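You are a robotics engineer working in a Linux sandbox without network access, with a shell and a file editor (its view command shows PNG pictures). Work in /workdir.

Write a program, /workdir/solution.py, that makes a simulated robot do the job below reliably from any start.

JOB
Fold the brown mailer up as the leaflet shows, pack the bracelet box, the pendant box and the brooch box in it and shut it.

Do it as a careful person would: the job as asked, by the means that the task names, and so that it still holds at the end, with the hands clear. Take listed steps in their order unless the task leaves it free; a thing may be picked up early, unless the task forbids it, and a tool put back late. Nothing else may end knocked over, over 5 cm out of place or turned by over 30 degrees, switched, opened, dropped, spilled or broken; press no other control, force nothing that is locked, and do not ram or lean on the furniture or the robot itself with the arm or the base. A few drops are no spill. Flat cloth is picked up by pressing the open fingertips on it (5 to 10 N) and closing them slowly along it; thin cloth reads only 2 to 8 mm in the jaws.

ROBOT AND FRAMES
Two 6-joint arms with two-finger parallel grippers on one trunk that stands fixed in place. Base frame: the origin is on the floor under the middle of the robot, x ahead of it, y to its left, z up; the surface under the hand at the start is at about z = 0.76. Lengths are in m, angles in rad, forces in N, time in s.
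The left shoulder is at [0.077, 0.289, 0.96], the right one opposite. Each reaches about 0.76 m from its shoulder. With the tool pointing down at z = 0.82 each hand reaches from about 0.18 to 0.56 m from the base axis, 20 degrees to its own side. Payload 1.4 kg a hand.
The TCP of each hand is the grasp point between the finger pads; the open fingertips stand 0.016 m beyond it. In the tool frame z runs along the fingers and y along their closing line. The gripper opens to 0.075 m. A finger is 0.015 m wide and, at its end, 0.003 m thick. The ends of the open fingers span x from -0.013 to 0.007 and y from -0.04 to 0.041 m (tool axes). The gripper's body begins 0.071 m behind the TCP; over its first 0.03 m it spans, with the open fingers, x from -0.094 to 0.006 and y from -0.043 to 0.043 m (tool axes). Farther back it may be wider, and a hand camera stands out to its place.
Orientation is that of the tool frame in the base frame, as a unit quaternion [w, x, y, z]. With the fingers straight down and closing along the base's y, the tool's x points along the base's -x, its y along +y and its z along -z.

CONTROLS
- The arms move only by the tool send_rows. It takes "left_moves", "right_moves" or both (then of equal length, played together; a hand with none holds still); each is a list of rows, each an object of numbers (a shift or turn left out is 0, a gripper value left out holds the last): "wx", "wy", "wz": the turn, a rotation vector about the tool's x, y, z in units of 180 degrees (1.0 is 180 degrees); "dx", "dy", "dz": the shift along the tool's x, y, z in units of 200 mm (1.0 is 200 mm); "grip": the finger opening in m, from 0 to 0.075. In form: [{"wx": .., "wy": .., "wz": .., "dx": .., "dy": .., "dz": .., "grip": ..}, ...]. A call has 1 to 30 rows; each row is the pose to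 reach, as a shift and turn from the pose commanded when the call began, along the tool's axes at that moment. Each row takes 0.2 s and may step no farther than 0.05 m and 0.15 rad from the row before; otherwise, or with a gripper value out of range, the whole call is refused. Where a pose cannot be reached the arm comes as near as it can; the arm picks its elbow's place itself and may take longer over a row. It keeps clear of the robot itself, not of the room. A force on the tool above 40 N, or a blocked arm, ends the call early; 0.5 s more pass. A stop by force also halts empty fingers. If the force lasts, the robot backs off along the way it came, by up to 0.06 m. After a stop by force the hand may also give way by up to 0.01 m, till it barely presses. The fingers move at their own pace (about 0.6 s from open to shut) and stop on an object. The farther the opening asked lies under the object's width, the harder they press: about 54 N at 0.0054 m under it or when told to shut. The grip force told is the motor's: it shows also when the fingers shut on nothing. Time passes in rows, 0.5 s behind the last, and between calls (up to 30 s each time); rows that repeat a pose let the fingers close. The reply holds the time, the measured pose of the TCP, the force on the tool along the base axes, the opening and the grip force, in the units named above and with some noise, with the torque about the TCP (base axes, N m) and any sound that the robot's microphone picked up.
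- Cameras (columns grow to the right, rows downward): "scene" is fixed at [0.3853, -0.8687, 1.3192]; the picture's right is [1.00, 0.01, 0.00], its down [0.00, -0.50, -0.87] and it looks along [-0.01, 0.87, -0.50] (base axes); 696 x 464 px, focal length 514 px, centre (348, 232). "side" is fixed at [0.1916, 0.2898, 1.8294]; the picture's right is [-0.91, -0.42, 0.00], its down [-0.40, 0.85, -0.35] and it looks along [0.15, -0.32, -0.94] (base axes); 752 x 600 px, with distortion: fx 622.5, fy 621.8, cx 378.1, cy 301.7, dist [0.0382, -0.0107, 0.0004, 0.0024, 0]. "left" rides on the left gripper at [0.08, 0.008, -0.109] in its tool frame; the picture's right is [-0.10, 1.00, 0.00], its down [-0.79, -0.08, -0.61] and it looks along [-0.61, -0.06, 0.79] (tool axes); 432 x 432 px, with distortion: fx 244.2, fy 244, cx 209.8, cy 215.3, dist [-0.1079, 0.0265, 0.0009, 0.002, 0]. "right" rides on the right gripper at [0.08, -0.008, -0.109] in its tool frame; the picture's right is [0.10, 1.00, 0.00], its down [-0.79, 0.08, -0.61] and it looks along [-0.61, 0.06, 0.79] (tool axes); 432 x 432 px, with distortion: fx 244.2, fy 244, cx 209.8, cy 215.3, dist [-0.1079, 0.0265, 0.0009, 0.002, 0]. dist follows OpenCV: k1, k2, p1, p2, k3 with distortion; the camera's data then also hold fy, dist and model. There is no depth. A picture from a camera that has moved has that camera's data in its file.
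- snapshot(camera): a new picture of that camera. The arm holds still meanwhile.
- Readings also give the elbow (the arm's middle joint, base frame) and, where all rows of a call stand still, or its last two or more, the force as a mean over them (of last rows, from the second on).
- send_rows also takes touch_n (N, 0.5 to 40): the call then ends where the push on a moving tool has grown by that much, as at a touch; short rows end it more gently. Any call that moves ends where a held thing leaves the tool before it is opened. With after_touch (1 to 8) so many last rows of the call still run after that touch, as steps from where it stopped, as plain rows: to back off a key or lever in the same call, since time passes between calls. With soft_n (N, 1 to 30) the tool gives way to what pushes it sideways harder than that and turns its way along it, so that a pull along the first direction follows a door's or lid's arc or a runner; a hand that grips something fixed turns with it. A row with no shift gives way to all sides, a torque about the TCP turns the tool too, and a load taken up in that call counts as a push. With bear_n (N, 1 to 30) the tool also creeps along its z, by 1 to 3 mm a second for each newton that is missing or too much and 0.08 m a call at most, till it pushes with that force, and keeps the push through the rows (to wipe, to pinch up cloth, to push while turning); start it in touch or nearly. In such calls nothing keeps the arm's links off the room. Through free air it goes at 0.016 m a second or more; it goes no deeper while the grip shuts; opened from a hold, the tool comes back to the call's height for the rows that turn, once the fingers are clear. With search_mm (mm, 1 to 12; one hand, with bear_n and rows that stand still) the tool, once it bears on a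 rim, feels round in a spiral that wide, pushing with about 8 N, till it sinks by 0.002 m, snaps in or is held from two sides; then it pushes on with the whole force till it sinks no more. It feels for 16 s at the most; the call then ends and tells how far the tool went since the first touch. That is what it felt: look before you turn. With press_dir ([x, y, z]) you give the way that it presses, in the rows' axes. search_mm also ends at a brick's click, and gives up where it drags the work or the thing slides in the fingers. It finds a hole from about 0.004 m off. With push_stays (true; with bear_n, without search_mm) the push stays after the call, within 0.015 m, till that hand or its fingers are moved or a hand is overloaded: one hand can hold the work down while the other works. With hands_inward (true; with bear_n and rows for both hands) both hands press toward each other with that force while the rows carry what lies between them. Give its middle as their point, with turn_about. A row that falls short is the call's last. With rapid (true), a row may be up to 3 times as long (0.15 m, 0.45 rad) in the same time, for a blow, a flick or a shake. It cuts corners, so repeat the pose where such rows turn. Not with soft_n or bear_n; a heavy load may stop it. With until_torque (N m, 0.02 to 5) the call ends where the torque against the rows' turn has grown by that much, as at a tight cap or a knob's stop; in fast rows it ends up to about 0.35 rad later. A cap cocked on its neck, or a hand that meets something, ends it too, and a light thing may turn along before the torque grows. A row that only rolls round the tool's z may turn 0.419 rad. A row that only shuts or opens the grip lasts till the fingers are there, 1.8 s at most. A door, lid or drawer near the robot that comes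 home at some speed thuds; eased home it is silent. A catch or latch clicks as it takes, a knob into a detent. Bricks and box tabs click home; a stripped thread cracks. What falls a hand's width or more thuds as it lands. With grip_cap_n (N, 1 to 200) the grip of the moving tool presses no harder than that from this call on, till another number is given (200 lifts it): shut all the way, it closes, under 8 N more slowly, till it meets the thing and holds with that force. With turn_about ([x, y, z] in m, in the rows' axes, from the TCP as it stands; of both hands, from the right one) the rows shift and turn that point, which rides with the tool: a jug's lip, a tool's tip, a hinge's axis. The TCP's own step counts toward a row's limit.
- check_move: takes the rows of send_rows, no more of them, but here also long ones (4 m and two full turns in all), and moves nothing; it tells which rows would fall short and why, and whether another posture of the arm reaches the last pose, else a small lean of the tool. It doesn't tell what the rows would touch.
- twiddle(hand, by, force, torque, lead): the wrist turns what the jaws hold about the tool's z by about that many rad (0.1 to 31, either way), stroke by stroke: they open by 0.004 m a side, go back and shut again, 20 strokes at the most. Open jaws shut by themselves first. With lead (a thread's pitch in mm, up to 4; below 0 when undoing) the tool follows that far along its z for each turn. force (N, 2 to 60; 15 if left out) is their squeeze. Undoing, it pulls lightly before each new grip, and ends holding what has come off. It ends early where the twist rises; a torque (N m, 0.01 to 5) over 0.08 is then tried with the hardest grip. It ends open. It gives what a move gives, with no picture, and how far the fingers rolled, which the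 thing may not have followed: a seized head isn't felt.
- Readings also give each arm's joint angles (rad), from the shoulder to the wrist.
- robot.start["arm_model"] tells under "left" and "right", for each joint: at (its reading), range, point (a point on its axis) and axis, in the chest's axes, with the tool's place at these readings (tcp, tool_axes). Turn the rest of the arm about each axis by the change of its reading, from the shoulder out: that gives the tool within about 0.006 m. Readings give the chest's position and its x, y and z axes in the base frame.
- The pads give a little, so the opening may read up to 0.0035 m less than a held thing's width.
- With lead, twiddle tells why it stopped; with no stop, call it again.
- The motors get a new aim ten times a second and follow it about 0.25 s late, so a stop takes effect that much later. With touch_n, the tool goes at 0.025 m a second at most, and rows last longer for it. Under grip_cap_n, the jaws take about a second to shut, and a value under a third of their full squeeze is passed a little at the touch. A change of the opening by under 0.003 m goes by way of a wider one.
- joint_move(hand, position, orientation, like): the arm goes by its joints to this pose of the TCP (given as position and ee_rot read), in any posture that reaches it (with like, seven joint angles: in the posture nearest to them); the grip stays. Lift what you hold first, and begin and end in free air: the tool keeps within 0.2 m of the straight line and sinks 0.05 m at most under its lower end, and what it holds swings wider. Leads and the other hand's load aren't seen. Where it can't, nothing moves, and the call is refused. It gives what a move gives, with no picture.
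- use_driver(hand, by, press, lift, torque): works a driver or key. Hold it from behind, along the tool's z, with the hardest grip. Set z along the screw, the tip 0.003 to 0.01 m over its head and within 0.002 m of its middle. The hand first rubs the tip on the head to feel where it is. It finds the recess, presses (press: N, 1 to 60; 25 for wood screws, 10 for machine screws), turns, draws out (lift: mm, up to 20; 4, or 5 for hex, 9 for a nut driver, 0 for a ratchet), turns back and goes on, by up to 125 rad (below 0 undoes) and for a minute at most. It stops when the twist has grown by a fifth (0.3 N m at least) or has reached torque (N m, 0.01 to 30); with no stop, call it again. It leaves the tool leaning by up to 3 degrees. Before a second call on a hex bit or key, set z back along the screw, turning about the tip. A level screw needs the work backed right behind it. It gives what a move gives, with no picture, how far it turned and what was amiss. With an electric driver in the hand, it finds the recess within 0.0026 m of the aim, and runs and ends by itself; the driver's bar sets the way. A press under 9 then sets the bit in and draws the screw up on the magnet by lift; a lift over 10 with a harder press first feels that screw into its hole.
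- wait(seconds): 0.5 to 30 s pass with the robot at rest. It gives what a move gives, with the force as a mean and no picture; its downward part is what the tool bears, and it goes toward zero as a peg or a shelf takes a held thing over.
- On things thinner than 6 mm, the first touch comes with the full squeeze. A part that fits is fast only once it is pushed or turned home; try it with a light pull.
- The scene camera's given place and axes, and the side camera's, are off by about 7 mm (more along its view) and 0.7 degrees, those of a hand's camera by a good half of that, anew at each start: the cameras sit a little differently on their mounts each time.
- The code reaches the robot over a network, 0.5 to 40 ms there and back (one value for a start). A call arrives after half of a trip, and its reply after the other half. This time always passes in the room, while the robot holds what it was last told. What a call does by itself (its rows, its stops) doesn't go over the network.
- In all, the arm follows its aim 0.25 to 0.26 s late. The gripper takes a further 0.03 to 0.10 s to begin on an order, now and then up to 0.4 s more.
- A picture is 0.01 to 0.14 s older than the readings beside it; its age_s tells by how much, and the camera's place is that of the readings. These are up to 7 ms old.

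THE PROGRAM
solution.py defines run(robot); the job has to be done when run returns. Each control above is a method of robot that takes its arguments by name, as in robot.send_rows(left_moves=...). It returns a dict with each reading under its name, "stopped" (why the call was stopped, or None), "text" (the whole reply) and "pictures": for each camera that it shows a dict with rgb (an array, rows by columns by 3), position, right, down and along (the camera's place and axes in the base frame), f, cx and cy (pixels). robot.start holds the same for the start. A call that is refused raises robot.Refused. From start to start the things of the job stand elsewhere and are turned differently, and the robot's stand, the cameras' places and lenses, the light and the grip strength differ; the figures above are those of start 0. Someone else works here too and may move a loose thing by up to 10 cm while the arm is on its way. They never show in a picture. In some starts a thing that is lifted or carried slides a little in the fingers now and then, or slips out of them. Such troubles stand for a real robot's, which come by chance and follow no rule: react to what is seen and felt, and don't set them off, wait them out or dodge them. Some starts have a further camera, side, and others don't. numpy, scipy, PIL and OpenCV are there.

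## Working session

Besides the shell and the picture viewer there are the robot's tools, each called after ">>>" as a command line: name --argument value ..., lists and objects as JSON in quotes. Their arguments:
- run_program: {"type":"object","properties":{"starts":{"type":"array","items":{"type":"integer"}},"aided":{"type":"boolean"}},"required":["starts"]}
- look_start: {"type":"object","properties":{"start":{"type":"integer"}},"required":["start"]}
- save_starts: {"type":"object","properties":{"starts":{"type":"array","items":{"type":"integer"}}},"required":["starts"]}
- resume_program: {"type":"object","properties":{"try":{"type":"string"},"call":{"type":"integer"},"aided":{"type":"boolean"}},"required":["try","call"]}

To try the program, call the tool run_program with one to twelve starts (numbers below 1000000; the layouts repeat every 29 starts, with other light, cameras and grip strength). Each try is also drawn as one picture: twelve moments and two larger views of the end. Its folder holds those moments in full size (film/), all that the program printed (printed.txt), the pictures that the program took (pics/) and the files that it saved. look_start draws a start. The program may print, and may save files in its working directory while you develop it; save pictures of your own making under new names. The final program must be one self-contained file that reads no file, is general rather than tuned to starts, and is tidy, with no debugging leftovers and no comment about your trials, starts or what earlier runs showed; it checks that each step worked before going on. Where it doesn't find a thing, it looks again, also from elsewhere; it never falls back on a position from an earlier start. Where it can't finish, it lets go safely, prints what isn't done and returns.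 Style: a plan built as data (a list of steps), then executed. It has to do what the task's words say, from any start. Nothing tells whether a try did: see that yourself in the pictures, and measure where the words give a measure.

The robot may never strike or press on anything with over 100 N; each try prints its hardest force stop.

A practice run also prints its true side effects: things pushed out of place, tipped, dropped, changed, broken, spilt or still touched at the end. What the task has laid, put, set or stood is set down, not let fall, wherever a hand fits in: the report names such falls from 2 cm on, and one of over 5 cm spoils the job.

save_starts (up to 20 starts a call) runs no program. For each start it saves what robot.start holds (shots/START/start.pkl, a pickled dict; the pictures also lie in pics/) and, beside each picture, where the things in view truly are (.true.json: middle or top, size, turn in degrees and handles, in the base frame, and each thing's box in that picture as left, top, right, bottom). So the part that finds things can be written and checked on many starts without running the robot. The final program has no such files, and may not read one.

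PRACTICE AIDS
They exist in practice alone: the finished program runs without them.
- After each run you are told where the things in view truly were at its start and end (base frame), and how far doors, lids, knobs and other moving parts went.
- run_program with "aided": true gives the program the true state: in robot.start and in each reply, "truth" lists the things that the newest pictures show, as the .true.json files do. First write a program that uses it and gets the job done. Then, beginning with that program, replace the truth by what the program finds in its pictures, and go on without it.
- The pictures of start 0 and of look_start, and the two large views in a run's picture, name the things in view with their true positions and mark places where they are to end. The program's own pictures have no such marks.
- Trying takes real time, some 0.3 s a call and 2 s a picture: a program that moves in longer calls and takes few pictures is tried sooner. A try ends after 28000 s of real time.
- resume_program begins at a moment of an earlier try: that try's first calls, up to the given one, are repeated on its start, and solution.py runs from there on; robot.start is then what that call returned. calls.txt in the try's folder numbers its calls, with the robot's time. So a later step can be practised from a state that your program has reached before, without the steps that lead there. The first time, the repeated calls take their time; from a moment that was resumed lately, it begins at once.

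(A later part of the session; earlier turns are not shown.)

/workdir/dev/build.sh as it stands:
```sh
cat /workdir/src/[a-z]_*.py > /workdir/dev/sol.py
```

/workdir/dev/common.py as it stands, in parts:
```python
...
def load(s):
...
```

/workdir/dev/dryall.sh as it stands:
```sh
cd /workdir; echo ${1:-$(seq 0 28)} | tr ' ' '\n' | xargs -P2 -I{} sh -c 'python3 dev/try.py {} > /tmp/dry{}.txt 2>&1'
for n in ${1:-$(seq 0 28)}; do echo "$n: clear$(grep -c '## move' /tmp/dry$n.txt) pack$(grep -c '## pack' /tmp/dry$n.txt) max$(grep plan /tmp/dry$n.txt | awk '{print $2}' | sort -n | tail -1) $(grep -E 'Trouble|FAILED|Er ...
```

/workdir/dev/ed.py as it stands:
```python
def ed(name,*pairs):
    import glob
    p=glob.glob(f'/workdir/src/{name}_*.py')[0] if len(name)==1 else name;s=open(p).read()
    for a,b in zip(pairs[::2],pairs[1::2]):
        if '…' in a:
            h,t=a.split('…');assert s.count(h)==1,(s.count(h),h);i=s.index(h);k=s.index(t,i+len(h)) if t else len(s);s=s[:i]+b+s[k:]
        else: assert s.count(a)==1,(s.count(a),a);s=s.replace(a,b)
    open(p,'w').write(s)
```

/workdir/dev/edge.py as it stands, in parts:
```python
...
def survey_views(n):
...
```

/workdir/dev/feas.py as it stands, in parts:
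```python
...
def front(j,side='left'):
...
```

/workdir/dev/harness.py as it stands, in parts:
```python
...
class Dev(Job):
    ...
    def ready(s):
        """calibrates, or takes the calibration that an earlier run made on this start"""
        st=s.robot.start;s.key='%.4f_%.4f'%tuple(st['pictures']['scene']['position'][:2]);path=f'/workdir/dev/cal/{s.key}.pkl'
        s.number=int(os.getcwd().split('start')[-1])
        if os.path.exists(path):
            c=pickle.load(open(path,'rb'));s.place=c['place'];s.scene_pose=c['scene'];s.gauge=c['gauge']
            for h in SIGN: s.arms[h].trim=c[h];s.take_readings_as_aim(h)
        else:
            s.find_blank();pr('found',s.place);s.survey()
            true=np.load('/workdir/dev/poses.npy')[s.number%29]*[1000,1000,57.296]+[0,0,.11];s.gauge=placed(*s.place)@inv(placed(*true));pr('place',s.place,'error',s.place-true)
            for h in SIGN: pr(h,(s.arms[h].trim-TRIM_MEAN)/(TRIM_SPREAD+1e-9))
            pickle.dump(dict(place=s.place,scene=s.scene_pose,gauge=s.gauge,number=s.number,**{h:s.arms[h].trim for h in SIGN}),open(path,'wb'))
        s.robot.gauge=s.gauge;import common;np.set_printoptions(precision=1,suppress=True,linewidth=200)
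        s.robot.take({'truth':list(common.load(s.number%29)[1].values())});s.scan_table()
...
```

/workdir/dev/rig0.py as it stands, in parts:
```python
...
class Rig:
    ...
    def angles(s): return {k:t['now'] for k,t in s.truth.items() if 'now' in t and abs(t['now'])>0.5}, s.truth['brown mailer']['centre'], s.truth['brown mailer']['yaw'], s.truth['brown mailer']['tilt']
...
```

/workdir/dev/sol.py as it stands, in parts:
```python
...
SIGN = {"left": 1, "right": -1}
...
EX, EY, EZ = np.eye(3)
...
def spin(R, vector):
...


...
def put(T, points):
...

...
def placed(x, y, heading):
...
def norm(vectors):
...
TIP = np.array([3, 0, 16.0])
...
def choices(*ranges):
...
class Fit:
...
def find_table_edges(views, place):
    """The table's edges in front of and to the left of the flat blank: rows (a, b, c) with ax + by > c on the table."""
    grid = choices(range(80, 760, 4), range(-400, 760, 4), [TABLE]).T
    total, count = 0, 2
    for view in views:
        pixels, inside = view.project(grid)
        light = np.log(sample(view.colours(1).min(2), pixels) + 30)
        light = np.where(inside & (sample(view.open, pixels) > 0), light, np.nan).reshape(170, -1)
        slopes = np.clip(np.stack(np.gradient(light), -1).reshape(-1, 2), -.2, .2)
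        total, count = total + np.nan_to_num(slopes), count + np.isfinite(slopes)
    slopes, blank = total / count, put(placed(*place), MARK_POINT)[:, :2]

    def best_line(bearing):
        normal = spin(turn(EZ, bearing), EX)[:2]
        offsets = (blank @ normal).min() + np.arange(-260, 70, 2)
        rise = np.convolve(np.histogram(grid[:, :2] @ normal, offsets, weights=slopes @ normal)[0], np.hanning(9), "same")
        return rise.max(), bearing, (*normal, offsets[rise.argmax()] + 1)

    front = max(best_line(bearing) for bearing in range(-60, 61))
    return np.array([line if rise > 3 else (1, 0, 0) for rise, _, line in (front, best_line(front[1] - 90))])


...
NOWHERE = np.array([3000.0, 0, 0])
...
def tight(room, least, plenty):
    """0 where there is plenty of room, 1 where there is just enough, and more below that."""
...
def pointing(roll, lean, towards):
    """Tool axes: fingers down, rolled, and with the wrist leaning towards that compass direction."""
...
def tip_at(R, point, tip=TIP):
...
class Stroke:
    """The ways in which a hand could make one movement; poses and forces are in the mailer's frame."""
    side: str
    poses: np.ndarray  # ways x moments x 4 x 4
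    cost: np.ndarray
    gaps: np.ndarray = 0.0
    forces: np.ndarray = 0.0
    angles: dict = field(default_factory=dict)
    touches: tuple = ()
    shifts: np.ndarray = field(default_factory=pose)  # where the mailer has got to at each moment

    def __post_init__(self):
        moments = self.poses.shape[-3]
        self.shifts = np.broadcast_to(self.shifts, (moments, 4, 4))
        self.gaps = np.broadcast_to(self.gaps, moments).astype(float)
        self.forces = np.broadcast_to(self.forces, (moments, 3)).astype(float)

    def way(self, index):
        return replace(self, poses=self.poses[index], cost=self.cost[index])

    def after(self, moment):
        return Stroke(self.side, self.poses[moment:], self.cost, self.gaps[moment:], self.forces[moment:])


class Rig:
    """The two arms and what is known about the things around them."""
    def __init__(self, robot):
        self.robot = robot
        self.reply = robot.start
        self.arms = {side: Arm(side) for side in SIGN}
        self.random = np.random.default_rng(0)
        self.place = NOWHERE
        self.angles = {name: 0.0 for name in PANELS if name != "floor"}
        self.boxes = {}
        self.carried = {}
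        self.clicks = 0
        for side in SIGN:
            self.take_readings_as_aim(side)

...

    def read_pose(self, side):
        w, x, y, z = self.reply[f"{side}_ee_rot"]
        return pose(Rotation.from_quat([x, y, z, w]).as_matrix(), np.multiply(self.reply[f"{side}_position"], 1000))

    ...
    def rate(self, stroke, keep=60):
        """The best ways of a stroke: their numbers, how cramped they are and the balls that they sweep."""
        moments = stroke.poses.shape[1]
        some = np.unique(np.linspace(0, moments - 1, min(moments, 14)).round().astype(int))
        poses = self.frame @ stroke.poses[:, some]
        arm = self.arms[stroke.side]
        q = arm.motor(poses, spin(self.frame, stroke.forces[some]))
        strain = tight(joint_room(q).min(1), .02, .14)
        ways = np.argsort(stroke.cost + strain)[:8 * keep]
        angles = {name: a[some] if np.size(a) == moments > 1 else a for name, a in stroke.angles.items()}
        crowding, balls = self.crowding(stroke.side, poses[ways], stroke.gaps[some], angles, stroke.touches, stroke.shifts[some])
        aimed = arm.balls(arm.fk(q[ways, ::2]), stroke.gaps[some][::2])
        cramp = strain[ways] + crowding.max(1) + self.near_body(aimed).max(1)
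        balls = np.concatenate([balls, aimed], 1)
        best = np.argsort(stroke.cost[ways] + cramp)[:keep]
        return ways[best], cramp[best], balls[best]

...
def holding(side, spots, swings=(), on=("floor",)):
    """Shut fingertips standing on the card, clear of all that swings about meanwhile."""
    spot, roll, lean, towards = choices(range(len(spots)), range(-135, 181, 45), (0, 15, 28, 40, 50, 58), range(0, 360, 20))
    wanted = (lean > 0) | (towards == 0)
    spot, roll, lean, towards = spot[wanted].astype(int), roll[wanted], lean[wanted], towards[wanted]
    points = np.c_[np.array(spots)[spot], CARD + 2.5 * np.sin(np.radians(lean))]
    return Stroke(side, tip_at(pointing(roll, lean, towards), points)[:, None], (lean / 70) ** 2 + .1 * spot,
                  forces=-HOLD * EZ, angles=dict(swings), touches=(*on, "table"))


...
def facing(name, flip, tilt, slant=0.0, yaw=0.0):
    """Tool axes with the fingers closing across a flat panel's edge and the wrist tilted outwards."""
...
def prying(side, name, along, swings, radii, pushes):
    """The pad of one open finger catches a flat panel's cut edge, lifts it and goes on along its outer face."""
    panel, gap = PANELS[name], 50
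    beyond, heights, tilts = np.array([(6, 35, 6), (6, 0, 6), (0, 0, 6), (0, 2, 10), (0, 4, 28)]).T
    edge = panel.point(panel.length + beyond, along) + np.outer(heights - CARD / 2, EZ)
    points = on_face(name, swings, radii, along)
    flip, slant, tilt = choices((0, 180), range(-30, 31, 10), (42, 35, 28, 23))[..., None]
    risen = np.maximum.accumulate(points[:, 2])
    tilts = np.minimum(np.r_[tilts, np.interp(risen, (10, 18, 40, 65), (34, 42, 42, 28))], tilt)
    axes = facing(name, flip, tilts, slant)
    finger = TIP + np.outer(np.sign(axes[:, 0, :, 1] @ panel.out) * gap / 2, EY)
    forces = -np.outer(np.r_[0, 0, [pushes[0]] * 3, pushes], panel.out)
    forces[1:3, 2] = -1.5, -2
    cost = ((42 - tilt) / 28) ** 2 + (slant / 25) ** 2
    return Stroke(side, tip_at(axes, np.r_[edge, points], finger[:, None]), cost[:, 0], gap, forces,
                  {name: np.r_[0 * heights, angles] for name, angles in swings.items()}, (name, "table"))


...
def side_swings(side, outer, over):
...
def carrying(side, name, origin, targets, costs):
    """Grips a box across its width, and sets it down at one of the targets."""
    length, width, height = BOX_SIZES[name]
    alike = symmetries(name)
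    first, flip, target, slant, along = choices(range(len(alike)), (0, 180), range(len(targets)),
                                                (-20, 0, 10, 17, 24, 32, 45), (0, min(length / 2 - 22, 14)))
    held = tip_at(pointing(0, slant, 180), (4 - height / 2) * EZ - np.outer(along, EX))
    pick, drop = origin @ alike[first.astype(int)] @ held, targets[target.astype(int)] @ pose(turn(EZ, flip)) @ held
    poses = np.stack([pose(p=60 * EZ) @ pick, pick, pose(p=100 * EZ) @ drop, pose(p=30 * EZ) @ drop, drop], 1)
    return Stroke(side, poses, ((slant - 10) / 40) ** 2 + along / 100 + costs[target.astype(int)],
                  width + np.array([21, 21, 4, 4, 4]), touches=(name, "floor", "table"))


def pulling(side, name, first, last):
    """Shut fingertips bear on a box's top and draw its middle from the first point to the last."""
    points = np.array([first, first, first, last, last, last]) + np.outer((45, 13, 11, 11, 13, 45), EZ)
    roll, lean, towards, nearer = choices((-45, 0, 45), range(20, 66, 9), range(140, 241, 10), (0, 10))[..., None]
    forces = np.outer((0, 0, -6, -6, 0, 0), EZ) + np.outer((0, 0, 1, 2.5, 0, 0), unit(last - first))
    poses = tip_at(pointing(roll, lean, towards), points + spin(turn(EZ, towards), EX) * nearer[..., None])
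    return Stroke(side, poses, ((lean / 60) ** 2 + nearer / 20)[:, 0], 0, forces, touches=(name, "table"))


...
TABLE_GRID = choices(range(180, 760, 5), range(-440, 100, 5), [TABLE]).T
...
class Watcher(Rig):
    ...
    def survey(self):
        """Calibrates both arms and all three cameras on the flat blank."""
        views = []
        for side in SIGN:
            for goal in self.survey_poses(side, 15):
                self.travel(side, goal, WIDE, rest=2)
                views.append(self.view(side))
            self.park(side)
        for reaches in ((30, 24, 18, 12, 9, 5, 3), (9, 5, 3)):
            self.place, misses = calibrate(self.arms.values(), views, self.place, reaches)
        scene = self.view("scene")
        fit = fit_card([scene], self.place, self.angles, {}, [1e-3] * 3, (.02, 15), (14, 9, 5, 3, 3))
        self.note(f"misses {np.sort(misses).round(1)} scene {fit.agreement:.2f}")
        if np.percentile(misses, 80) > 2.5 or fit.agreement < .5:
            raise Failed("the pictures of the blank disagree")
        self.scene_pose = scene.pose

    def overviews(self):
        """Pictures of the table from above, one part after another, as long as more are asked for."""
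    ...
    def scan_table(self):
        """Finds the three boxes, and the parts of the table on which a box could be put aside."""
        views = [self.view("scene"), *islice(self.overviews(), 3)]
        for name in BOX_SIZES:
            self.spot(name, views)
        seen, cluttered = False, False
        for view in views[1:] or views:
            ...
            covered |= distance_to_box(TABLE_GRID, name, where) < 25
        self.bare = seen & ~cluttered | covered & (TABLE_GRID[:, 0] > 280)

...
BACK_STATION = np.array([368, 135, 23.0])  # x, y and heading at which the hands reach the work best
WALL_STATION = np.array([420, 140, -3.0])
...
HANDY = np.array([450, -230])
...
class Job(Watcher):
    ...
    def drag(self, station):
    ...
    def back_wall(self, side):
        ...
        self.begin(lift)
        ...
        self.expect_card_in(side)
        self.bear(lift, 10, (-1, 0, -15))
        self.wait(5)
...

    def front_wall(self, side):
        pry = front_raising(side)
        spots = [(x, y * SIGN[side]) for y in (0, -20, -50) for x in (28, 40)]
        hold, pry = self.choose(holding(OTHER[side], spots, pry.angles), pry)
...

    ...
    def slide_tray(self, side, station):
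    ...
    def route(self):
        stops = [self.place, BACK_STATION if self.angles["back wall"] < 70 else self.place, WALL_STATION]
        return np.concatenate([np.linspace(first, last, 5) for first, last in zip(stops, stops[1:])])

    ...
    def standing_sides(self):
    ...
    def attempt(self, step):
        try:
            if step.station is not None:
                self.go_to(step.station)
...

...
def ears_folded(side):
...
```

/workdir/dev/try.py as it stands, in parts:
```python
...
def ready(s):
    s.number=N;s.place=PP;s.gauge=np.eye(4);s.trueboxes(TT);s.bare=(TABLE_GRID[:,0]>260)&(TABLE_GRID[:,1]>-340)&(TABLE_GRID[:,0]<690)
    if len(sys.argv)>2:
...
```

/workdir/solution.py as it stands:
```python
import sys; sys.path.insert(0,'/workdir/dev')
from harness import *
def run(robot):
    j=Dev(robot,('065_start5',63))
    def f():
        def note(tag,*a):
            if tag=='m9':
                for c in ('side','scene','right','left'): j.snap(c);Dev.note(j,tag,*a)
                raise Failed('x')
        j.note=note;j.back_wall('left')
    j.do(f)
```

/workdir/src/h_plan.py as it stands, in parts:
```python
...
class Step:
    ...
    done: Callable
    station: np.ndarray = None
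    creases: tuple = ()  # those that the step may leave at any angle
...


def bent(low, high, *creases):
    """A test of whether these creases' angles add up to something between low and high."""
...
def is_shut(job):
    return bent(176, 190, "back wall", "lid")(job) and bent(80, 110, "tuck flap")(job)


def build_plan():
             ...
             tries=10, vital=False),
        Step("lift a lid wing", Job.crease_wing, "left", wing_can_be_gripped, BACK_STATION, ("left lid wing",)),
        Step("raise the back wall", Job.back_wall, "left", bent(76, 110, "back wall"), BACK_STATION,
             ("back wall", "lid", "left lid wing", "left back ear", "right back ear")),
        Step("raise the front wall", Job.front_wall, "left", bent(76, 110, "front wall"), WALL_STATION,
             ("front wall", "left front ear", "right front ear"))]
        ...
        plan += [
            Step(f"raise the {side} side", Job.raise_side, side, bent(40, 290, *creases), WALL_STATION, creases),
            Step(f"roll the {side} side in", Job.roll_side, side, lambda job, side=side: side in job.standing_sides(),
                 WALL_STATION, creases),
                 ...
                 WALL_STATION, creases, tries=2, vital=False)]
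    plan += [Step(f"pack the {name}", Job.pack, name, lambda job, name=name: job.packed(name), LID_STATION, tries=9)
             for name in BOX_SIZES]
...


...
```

```bash
cd /workdir/dev; python3 - <<'E'
from ed import ed
ed('c','''    return np.array([line if rise > 3 else (1, 0, 0) for rise, _, line in (front, best_line(front[1] - 90))])
''','''    left = max(best_line(front[1] - 90 + skew) for skew in range(-4, 5))
    return np.array([line if rise > 3 else (1, 0, 0) for rise, _, line in (front, left)])
''')
ed('f','''        self.scene_pose = scene.pose
''','''        self.scene_pose = scene.pose
        self.table_edges = find_table_edges([scene, *views], self.place)
''','''        self.bare = seen & ~cluttered | covered & (TABLE_GRID[:, 0] > 280)''','''        self.bare = (seen & ~cluttered | covered) & (self.table_room(TABLE_GRID) > 5)''')
ed('d','''    shifts: np.ndarray = field(default_factory=pose)  # where the mailer has got to at each moment
''','''    shifts: np.ndarray = field(default_factory=pose)  # where the mailer has got to at each moment
    pins: bool = False  # whether the fingertips need the table under them
''','''        self.place = NOWHERE
''','''        self.place = NOWHERE
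        self.table_edges = np.array([[1.0, 0, 0]])
''','''    def read_pose(self, side):''','''    def table_room(self, points):
        """How far inside the table's edges these points of the base frame lie."""
        return (points[..., :2] @ self.table_edges[:, :2].T - self.table_edges[:, 2]).min(-1)

    def read_pose(self, side):''','''        ways = np.argsort(stroke.cost + strain)''','''        if stroke.pins:
            strain += tight(self.table_room(put(poses, TIP)).min(1), 16, 26)
        ways = np.argsort(stroke.cost + strain)''')
ed('e','''touches=(*on, "table"))''','''touches=(*on, "table"), pins=True)''',
'''        stand = holding(side, np.multiply([(-52, 170)…\n\ndef facing''','''        spots = [(-52, 170), (0, 240), (52, 170), (0, 170), (0, 135), (0, 75)]
    else:
        spots, flap = [(0, 75), (-20, 65)], ()
    stand = holding(side, np.multiply(spots, (1, SIGN[side])), on=(*flap, "floor"))
    return Stroke(side, shifts @ stand.poses, stand.cost, forces=-10 * EZ, touches=stand.touches, shifts=shifts, pins=True)
''',
'''    axes = facing(name, flip, tilts, slant)
''','''    on_heel = facing(name, flip, 0, slant)[..., 2, 0] > 0
    axes = facing(name, flip, tilts, slant * np.where(on_heel, np.r_[0 * heights, np.interp(risen, (10, 45), (0, 1))], 1))
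''',
'''        (12, 7, start[2], 50, 0, 1.2)…        (135, -40''','''        (12, 7, start[2], 50, 0, 1.2), (35, 3, 20, 50, 0, 1.2), (60, -6, 15, 50, 0, 1.2), (85, -20, 15, 50, 0, 2),
        (105, -32, 10, 50, 0, 3), (125, -42, 5, 50, 0, 4), (140, -50, 0, 50, 0, 6), (156, -60, 0, 50, 0, 14),
''',
'''    first, flip, target, slant, along = choices(…    pick, drop =''','''    grips = np.r_[choices((-20, 0, 10, 17, 24, 32, 45), (0, min(length / 2 - 22, 14)), [4]).T, [(52, length / 2 - 10, 8)]]
    first, flip, target, grip = choices(range(len(alike)), (0, 180), range(len(targets)), range(len(grips))).astype(int)
    slant, along, up = grips[grip].T
    held = tip_at(pointing(0, slant, 180), np.c_[-along, 0 * up, up - height / 2])
''','alike[first.astype(int)] @ held, targets[target.astype(int)]','alike[first] @ held, targets[target]','costs[target.astype(int)]','costs[target]',
'''    roll, lean, towards, nearer = choices((-45, 0, 45), range(20, 66, 9), range(140, 241, 10), (0, 10))[..., None]''',
'''    lean, towards, nearer = choices(range(10, 56, 9), range(140, 241, 10), (0, 10))[..., None]''',
'''tip_at(pointing(roll, lean, towards), points + spin(''','''tip_at(pointing(towards - 180, lean, towards), points + spin(''')
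ed('g','''BACK_STATION = np…HANDY =''','''# Where (x, y, heading) the hands reach the work best, and the points of the mailer that need the table under them.
STATIONS = {"back wall": ((368, 135, 23), [(216, 165, 0), (-50, 0, 0)]),
            "walls": ((420, 140, -3), [(-144, 35, 0), (-6, 261, 0), (0, -150, 0)]),
            "right side": ((420, 140, -3), [(-144, 35, 0), (-6, 261, 0), (-6, -261, 0)]),
            "lid": ((420, 112, 0), [(-45, -75, 0), (-45, 75, 0)])}
''','''(-1, 0, -15))''','''(-1, 0, -19))''','''for x in (28, 40)]''','''for x in (24, 30)]''',
'''        stops = [self.place, BACK_STATION if self.angles["back wall"] < 70 else self.place, WALL_STATION]''',
'''        stops = [self.place, self.station("back wall" if self.angles["back wall"] < 60 else "walls"),
                 self.station("walls"), self.station("right side")]''',
'''    def go_to(self, station):…            if self.standing_sides():''','''    def station(self, name):
        """The place of that name, moved in from the table's edges as far as needed."""
        place, ground = STATIONS[name]
        for *normal, offset in self.table_edges:
            lack = offset + 18 - (put(placed(*place), ground)[:, :2] @ normal).min()
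            place = place + max(lack, 0) * np.r_[normal, 0]
        return place

    def go_to(self, name):
        """Brings the mailer to where the hands reach it well."""
        station = self.station(name)
        for _ in range(4):
            way = station - self.place
            if norm(way[:2]) < 20 and abs(way[2]) < 4.5 and self.table_room(put(self.frame, STATIONS[name][1])).min() > 8:
                break
''','if step.station is not None:','if step.station:')
import re
p='/workdir/src/h_plan.py';s=open(p).read()
s=s.replace('bent(40, 290, *creases), WALL_STATION','bent(40, 290, *creases),\n                 "right side" if side == "right" else "walls"').replace('BACK_STATION','"back wall"').replace('WALL_STATION','"walls"').replace('LID_STATION','"lid"').replace('station: np.ndarray = None','station: str = ""').replace('bent(76, 110,','bent(72, 110,')
open(p,'w').write(s)
ed('/workdir/dev/harness.py',"s.gauge=c['gauge']\n","s.gauge=c['gauge'];s.table_edges=c['edges']\n","dict(place=s.place,scene","dict(edges=s.table_edges,place=s.place,scene")
ed('/workdir/dev/try.py',"s.number=N;","s.number=N;s.table_edges=np.array({15:[[.756,.655,324],[.655,-.756,-400]],7:[[1,0,243],[0,-1,-355]],23:[[1,0,243],[0,-1,-350]],14:[[1,0,283],[0,-1,-398]],16:[[1,0,280],[0,-1,-500]]}.get(N,[[1,0,PP[0]-125],[0,-1,-PP[1]-295]]),float);")
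E
sh build.sh; cat > /tmp/e.py <<'E'
import sys;sys.path.insert(0,'/workdir/dev')
from edge import *
for f in glob.glob('cal/*.pkl'):
    c=pickle.load(open(f,'rb'));V,p=survey_views(c['number']);c['edges']=e=find_table_edges(V,p);pickle.dump(c,open(f,'wb'));print(c['number'],(e[:,:2]@p[:2]-e[:,2]).round(),end=' ')
E
python3 /tmp/e.py; cd ..; cp dev/flow.py solution.py; sh dev/dryall.sh "0 2 7 14 15 16 19 23"; grep -A1 -E '## (raise the (back|front)|pack the broo)' /tmp/dry14.txt | cut -c1-120
```

```text
10 [200. 336.] 18 [163. 315.] 28 [167. 328.] 27 [234. 308.] 11 [201. 320.] 16 [116. 332.] 14 [123. 299.] 12 [198. 304.] 24 [208. 302.] 5 [195. 321.] 7 [185. 317.] 0 [268. 304.] 0: clear2 pack4 max2.84   robot time 815
2: clear2 pack0 max0.25   4  fold the left ears in: there is no room for the hands.;  1 FAILED 147 could not fold the left ears in ['execute'];  robot time 275
7: clear0 pack3 max3.20   robot time 767
14: clear1 pack5 max2.02   robot time 828
15: clear10 pack10 max0.99   9  move the boxes out of the way: there is no room for the hands.;  9  pack the pendant box: there is no room for the hands.;  1 FAILED 396 could not pack the pendant box ['execute'];  robot time 717
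16: clear2 pack3 max2.02   robot time 801
19: clear1 pack3 max3.06   robot time 795
23: clear0 pack3 max3.01   robot time 745
## raise the back wall
  plan 0.17 1.01 r r90 l28 t-160 @[-28   0   4] | l r-0 l68 t90 @[211 148  22]
--
## raise the front wall
  plan 0.24 1.11 r r90 l40 t-100 @[ 24 -20   4] | l r90 l6 t-180 @[-118   35    3]
--
## pack the brooch box
  plan 0.00 1.28 r r29 l52 t-151 @[ 301 -228    8]
--
## pack the brooch box
  plan 2.02 2.14 r r50 l17 t-130 @[  20 -352    4]
```

```bash
cd /workdir; sed -i 's/PP\[0\]-125/min(PP[0]-125,283)/' dev/try.py; for n in 0 7 19 23; do echo $n; grep -E -B1 'plan (1\.[2-9]|[2-9])' /tmp/dry$n.txt | grep -v '^--' | paste - - | grep -v pack | cut -c1-140; done
```

```text
0
## raise the right side	  plan 1.20 2.11 l r-0 l28 t140 @[ 0 30  4] | r r-1 l21 t-164 @[  -6 -236    3]
## fold the left lid wing	  plan 2.84 4.05 r r-46 l80 t-118 @[ 36 -54 213] | l r90 l35 t90 @[ 87 138 133]
7
## raise the front wall	  plan 3.20 5.36 r r90 l40 t-100 @[ 24 -20   4] | l r-92 l31 t100 @[-118   35    3]
## raise the right side	  plan 1.20 2.11 l r-0 l28 t140 @[ 0 30  4] | r r-1 l21 t-164 @[  -6 -236    3]
19
## fold the left ears in	  plan 3.06 3.82 r r-45 l15 t180 @[   0 -145    3] | l r105 l40 t105 @[119 137  22] | l r45 l40 t120 @[-118  137   
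## raise the right side	  plan 1.20 2.11 l r-0 l28 t140 @[ 0 30  4] | r r-1 l21 t-164 @[  -6 -236    3]
23
## raise the front wall	  plan 3.01 5.17 r r90 l40 t-100 @[ 24 -20   4] | l r-92 l31 t100 @[-118   35    3]
## raise the right side	  plan 1.20 2.11 l r-0 l28 t140 @[ 0 30  4] | r r-1 l21 t-164 @[  -6 -236    3]
```

```bash
cd /workdir/dev; cat > feas.py <<'E'
from harness import *
from multiprocessing import Pool
class Got(Exception): pass
class Fake: start={'left_position':[.3,.3,.98],'right_position':[.3,-.3,.98],'left_ee_rot':[0,0,1,0],'right_ee_rot':[0,0,1,0]}
class D(Job):
    def __init__(s): Rig.__init__(s,Fake());s.n=0
    def choose(s,*a,**k):
        o=Job.choose(s,*a,limit=1e9);s.n+=1
        if s.n>=s.want: raise Got
        return o
A={};S={}
def add(k,fn,side,after): S[k]=(fn,side,dict(A));A.update(after)
add('wing','crease_wing','left',{'left lid wing':29})
add('back','back_wall','left',{'left lid wing':0,'back wall':83,'left back ear':-22,'right back ear':-22})
add('front','front_wall','left',{'front wall':93,'left front ear':-32,'right front ear':-32})
add('lears','ears','left',{'front wall':90,'left front ear':90,'left back ear':90})
add('rears','ears','right',{'right front ear':90,'right back ear':90})
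for s in SIGN: add(s[0]+'raise','raise_side',s,side_swings(s,30,48));add(s[0]+'roll','roll_side',s,side_swings(s,90,180))
add('flap','tuck_flap','right',{'back wall':86,'lid':4,'tuck flap':69})
add('rwing','lid_wing','right',{'right lid wing':96});add('lwing','lid_wing','left',{'left lid wing':96});add('shut','shut','right',{})
def one(a):
    k,p=a;fn,side,an=S[k];j=D();j.want=1+(k=='shut');j.place=np.array(p,float);j.angles.update(an)
    try: getattr(j,fn)(side)
    except Got: return j.cramp[0]
def table(keys,xs,ys,hs):
    with Pool(2) as P:
        for k in keys:
            r=np.reshape(P.map(one,[(k,(x,y,h)) for x in xs for h in hs for y in ys]),(len(xs),len(hs),len(ys)))
            print(k.ljust(7),' | '.join(f'{x} '+' '.join(''.join('.' if v<.5 else str(int(v+.5)) if v<9 else '#' for v in row) for row in b) for x,b in zip(xs,r)))
E
time python3 -c "
from feas import *
table(['front','lears','rears','lraise','lroll','rraise','rroll'],(400,425,450,480,510),range(50,231,30),(-12,-3,6))
table(['wing','back'],(350,370,390,410),range(75,196,30),(15,23,31))
table(['flap','rwing','lwing','shut'],(400,420,440,460),range(50,171,30),(-7,0,7))"
```

```text
Still running in the background as job /tmp/bash_jobs.1000/3ab7c5762dc9 (pid 11245).
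```

```bash
cat /tmp/bash_jobs.1000/3ab7c5762dc9/stdout
```

```text
front   400 11..... 432.... 4312311 | 425 1...... 311.... 31111.. | 450 ....... 11..... 11111.. | 480 ....... 11..... 11111.2 | 510 ....... 2.....2 1111125
lears   400 ..11126 ......1 21..... | 425 21115## ....111 ....... | 450 2188### ..11126 ......1 | 480 ####### 3421### ....111 | 510 ####### 448#### ..1432#
rears   400 5554221 ....... ....... | 425 3222221 ....... ....... | 450 ....... ....... ....123 | 480 ....... ....... 4443333 | 510 ....... ....122 4443345
lraise  400 ....... ....... ....... | 425 ....... ....... ....... | 450 ....... ......1 ......1 | 480 ......1 ......1 ......2 | 510 .....12 .....14 .....14
lroll   400 ....... ....... ....... | 425 ....... ....... ....... | 450 ....... ....... ....... | 480 ....... ....... ......2 | 510 ......2 ......4 .....15
rraise  400 1111111 1111111 1111111 | 425 1111111 1111111 1111111 | 450 1111111 .111111 .111111 | 480 ...1.11 .111111 ..11111 | 510 ......4 ......7 ...11.#
rroll   400 ....... ....... ....... | 425 ......1 ....... ....... | 450 ......3 ......2 ......1 | 480 .....14 ......# ......# | 510 .....6# .1...## .....##
wing    350 ..... ..... ..... | 370 ..... ..... ..... | 390 ..... ..... ..... | 410 ..... ..... .....
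back    350 ....2 .111. ..... | 370 ....1 ..... ..... | 390 ....2 ..... ..... | 410 ...14 ..... .....
flap    400 54321 52111 5311. | 420 33211 4111. 321.. | 440 2111. 311.. 21... | 460 111.. 21... #1...
rwing   400 ..... 1.... ..1.. | 420 ..... 1.... ..1.. | 440 ..... 1.... 1.1.. | 460 ..... 1.... ###..
lwing   400 .135# ...12 ..... | 420 148## ...14 ..... | 440 ##### ..15# ....1 | 460 ##### .2### ....3
shut    400 1.... #1... ##21. | 420 1.... #1... ###1. | 440 1.... #1... ###11 | 460 1.... #21.. ###21
```

```bash
cd /workdir/dev; python3 - <<'E'
from ed import ed
ed('g','''# Where (x, y, heading) the hands…HANDY =''','''@dataclass
class Station:
    """Where the mailer has to lie for the hands to reach a piece of work."""
    place: tuple  # x, y and heading
    slack: float
    ground: list  # points of the mailer that need the table under them


FOR_BACK = Station((372, 135, 24), 20, [(216, 165, 0), (-50, 0, 0)])
FOR_FRONT = Station((424, 140, -3), 17, [(-144, 35, 0), (0, -145, 0)])
FOR_SIDES = Station((424, 140, -3), 30, [(-6, 261, 0), (-45, -75, 0)])
FOR_RIGHT_EDGE = Station((424, 140, -3), 70, [(-6, -261, 0)])
FOR_LID = Station((414, 120, 0), 12, [(-45, -75, 0)])
''','''        stops = [self.place, self.station(…        return np.concatenate([np.lin''','''        stations = [FOR_BACK, FOR_FRONT, FOR_SIDES][sum(self.angles[f"{end} wall"] > 60 for end in ("front", "back")):]
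        stops = [self.place, *map(self.on_table, stations)]
''','''    def station(self, name):…            if self.standing_sides():''','''    def on_table(self, station):
        """The station's place, moved in from the table's edges as far as needed."""
        place = station.place
        for *normal, offset in self.table_edges:
            lack = offset + 18 - (put(placed(*place), station.ground)[:, :2] @ normal).min()
            place = place + max(lack, 0) * np.r_[normal, 0]
        return place

    def go_to(self, station, slack):
        goal = self.on_table(station)
        for _ in range(4):
            way = goal - self.place
            if max(norm(way[:2]), 4.5 * abs(way[2])) < slack and self.table_room(put(self.frame, station.ground)).min() > 8:
                break
''','self.slide_tray(self.standing_sides()[0], station)','self.slide_tray(self.standing_sides()[0], goal)','self.drag(station)\n','self.drag(goal)\n',
'''    def drag(self, station):
        way = station -''','''    def drag(self, goal):
        way = goal -''','def slide_tray(self, side, station)','def slide_tray(self, side, goal)','self.place, station, 5)','self.place, goal, 5)','self.place = np.array(station, float)','self.place = goal',
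'def attempt(self, step):','def attempt(self, step, again):','self.go_to(step.station)','self.go_to(step.station, 10 if again else step.station.slack)','self.attempt(step)','self.attempt(step, tries[step.name] > 1)')
ed('h','station: str = ""','station: Station = None','gripped, "back wall"','gripped, FOR_BACK','"back wall"), "back wall",','"back wall"), FOR_BACK,','"front wall"), "walls"','"front wall"), FOR_FRONT','ears_folded(side), "walls"','ears_folded(side), FOR_FRONT',
'"right side" if side == "right" else "walls"','FOR_RIGHT_EDGE if side == "right" else FOR_SIDES','"walls", creases),','FOR_SIDES, creases),','"walls", creases, t','FOR_SIDES, creases, t','(name), "lid", t','(name), FOR_LID, t','flap"), "lid", (','flap"), FOR_LID, (','wing"), "lid",\n','wing"), FOR_LID,\n','is_shut, "lid"','is_shut, FOR_LID')
E
sh build.sh; cd ..; sh dev/dryall.sh "2 7 14 19"
```

```text
2: clear1 pack5 max2.05   robot time 813
7: clear0 pack3 max2.05   robot time 799
14: clear1 pack5 max2.05   robot time 857
19: clear1 pack3 max2.05   robot time 834
```

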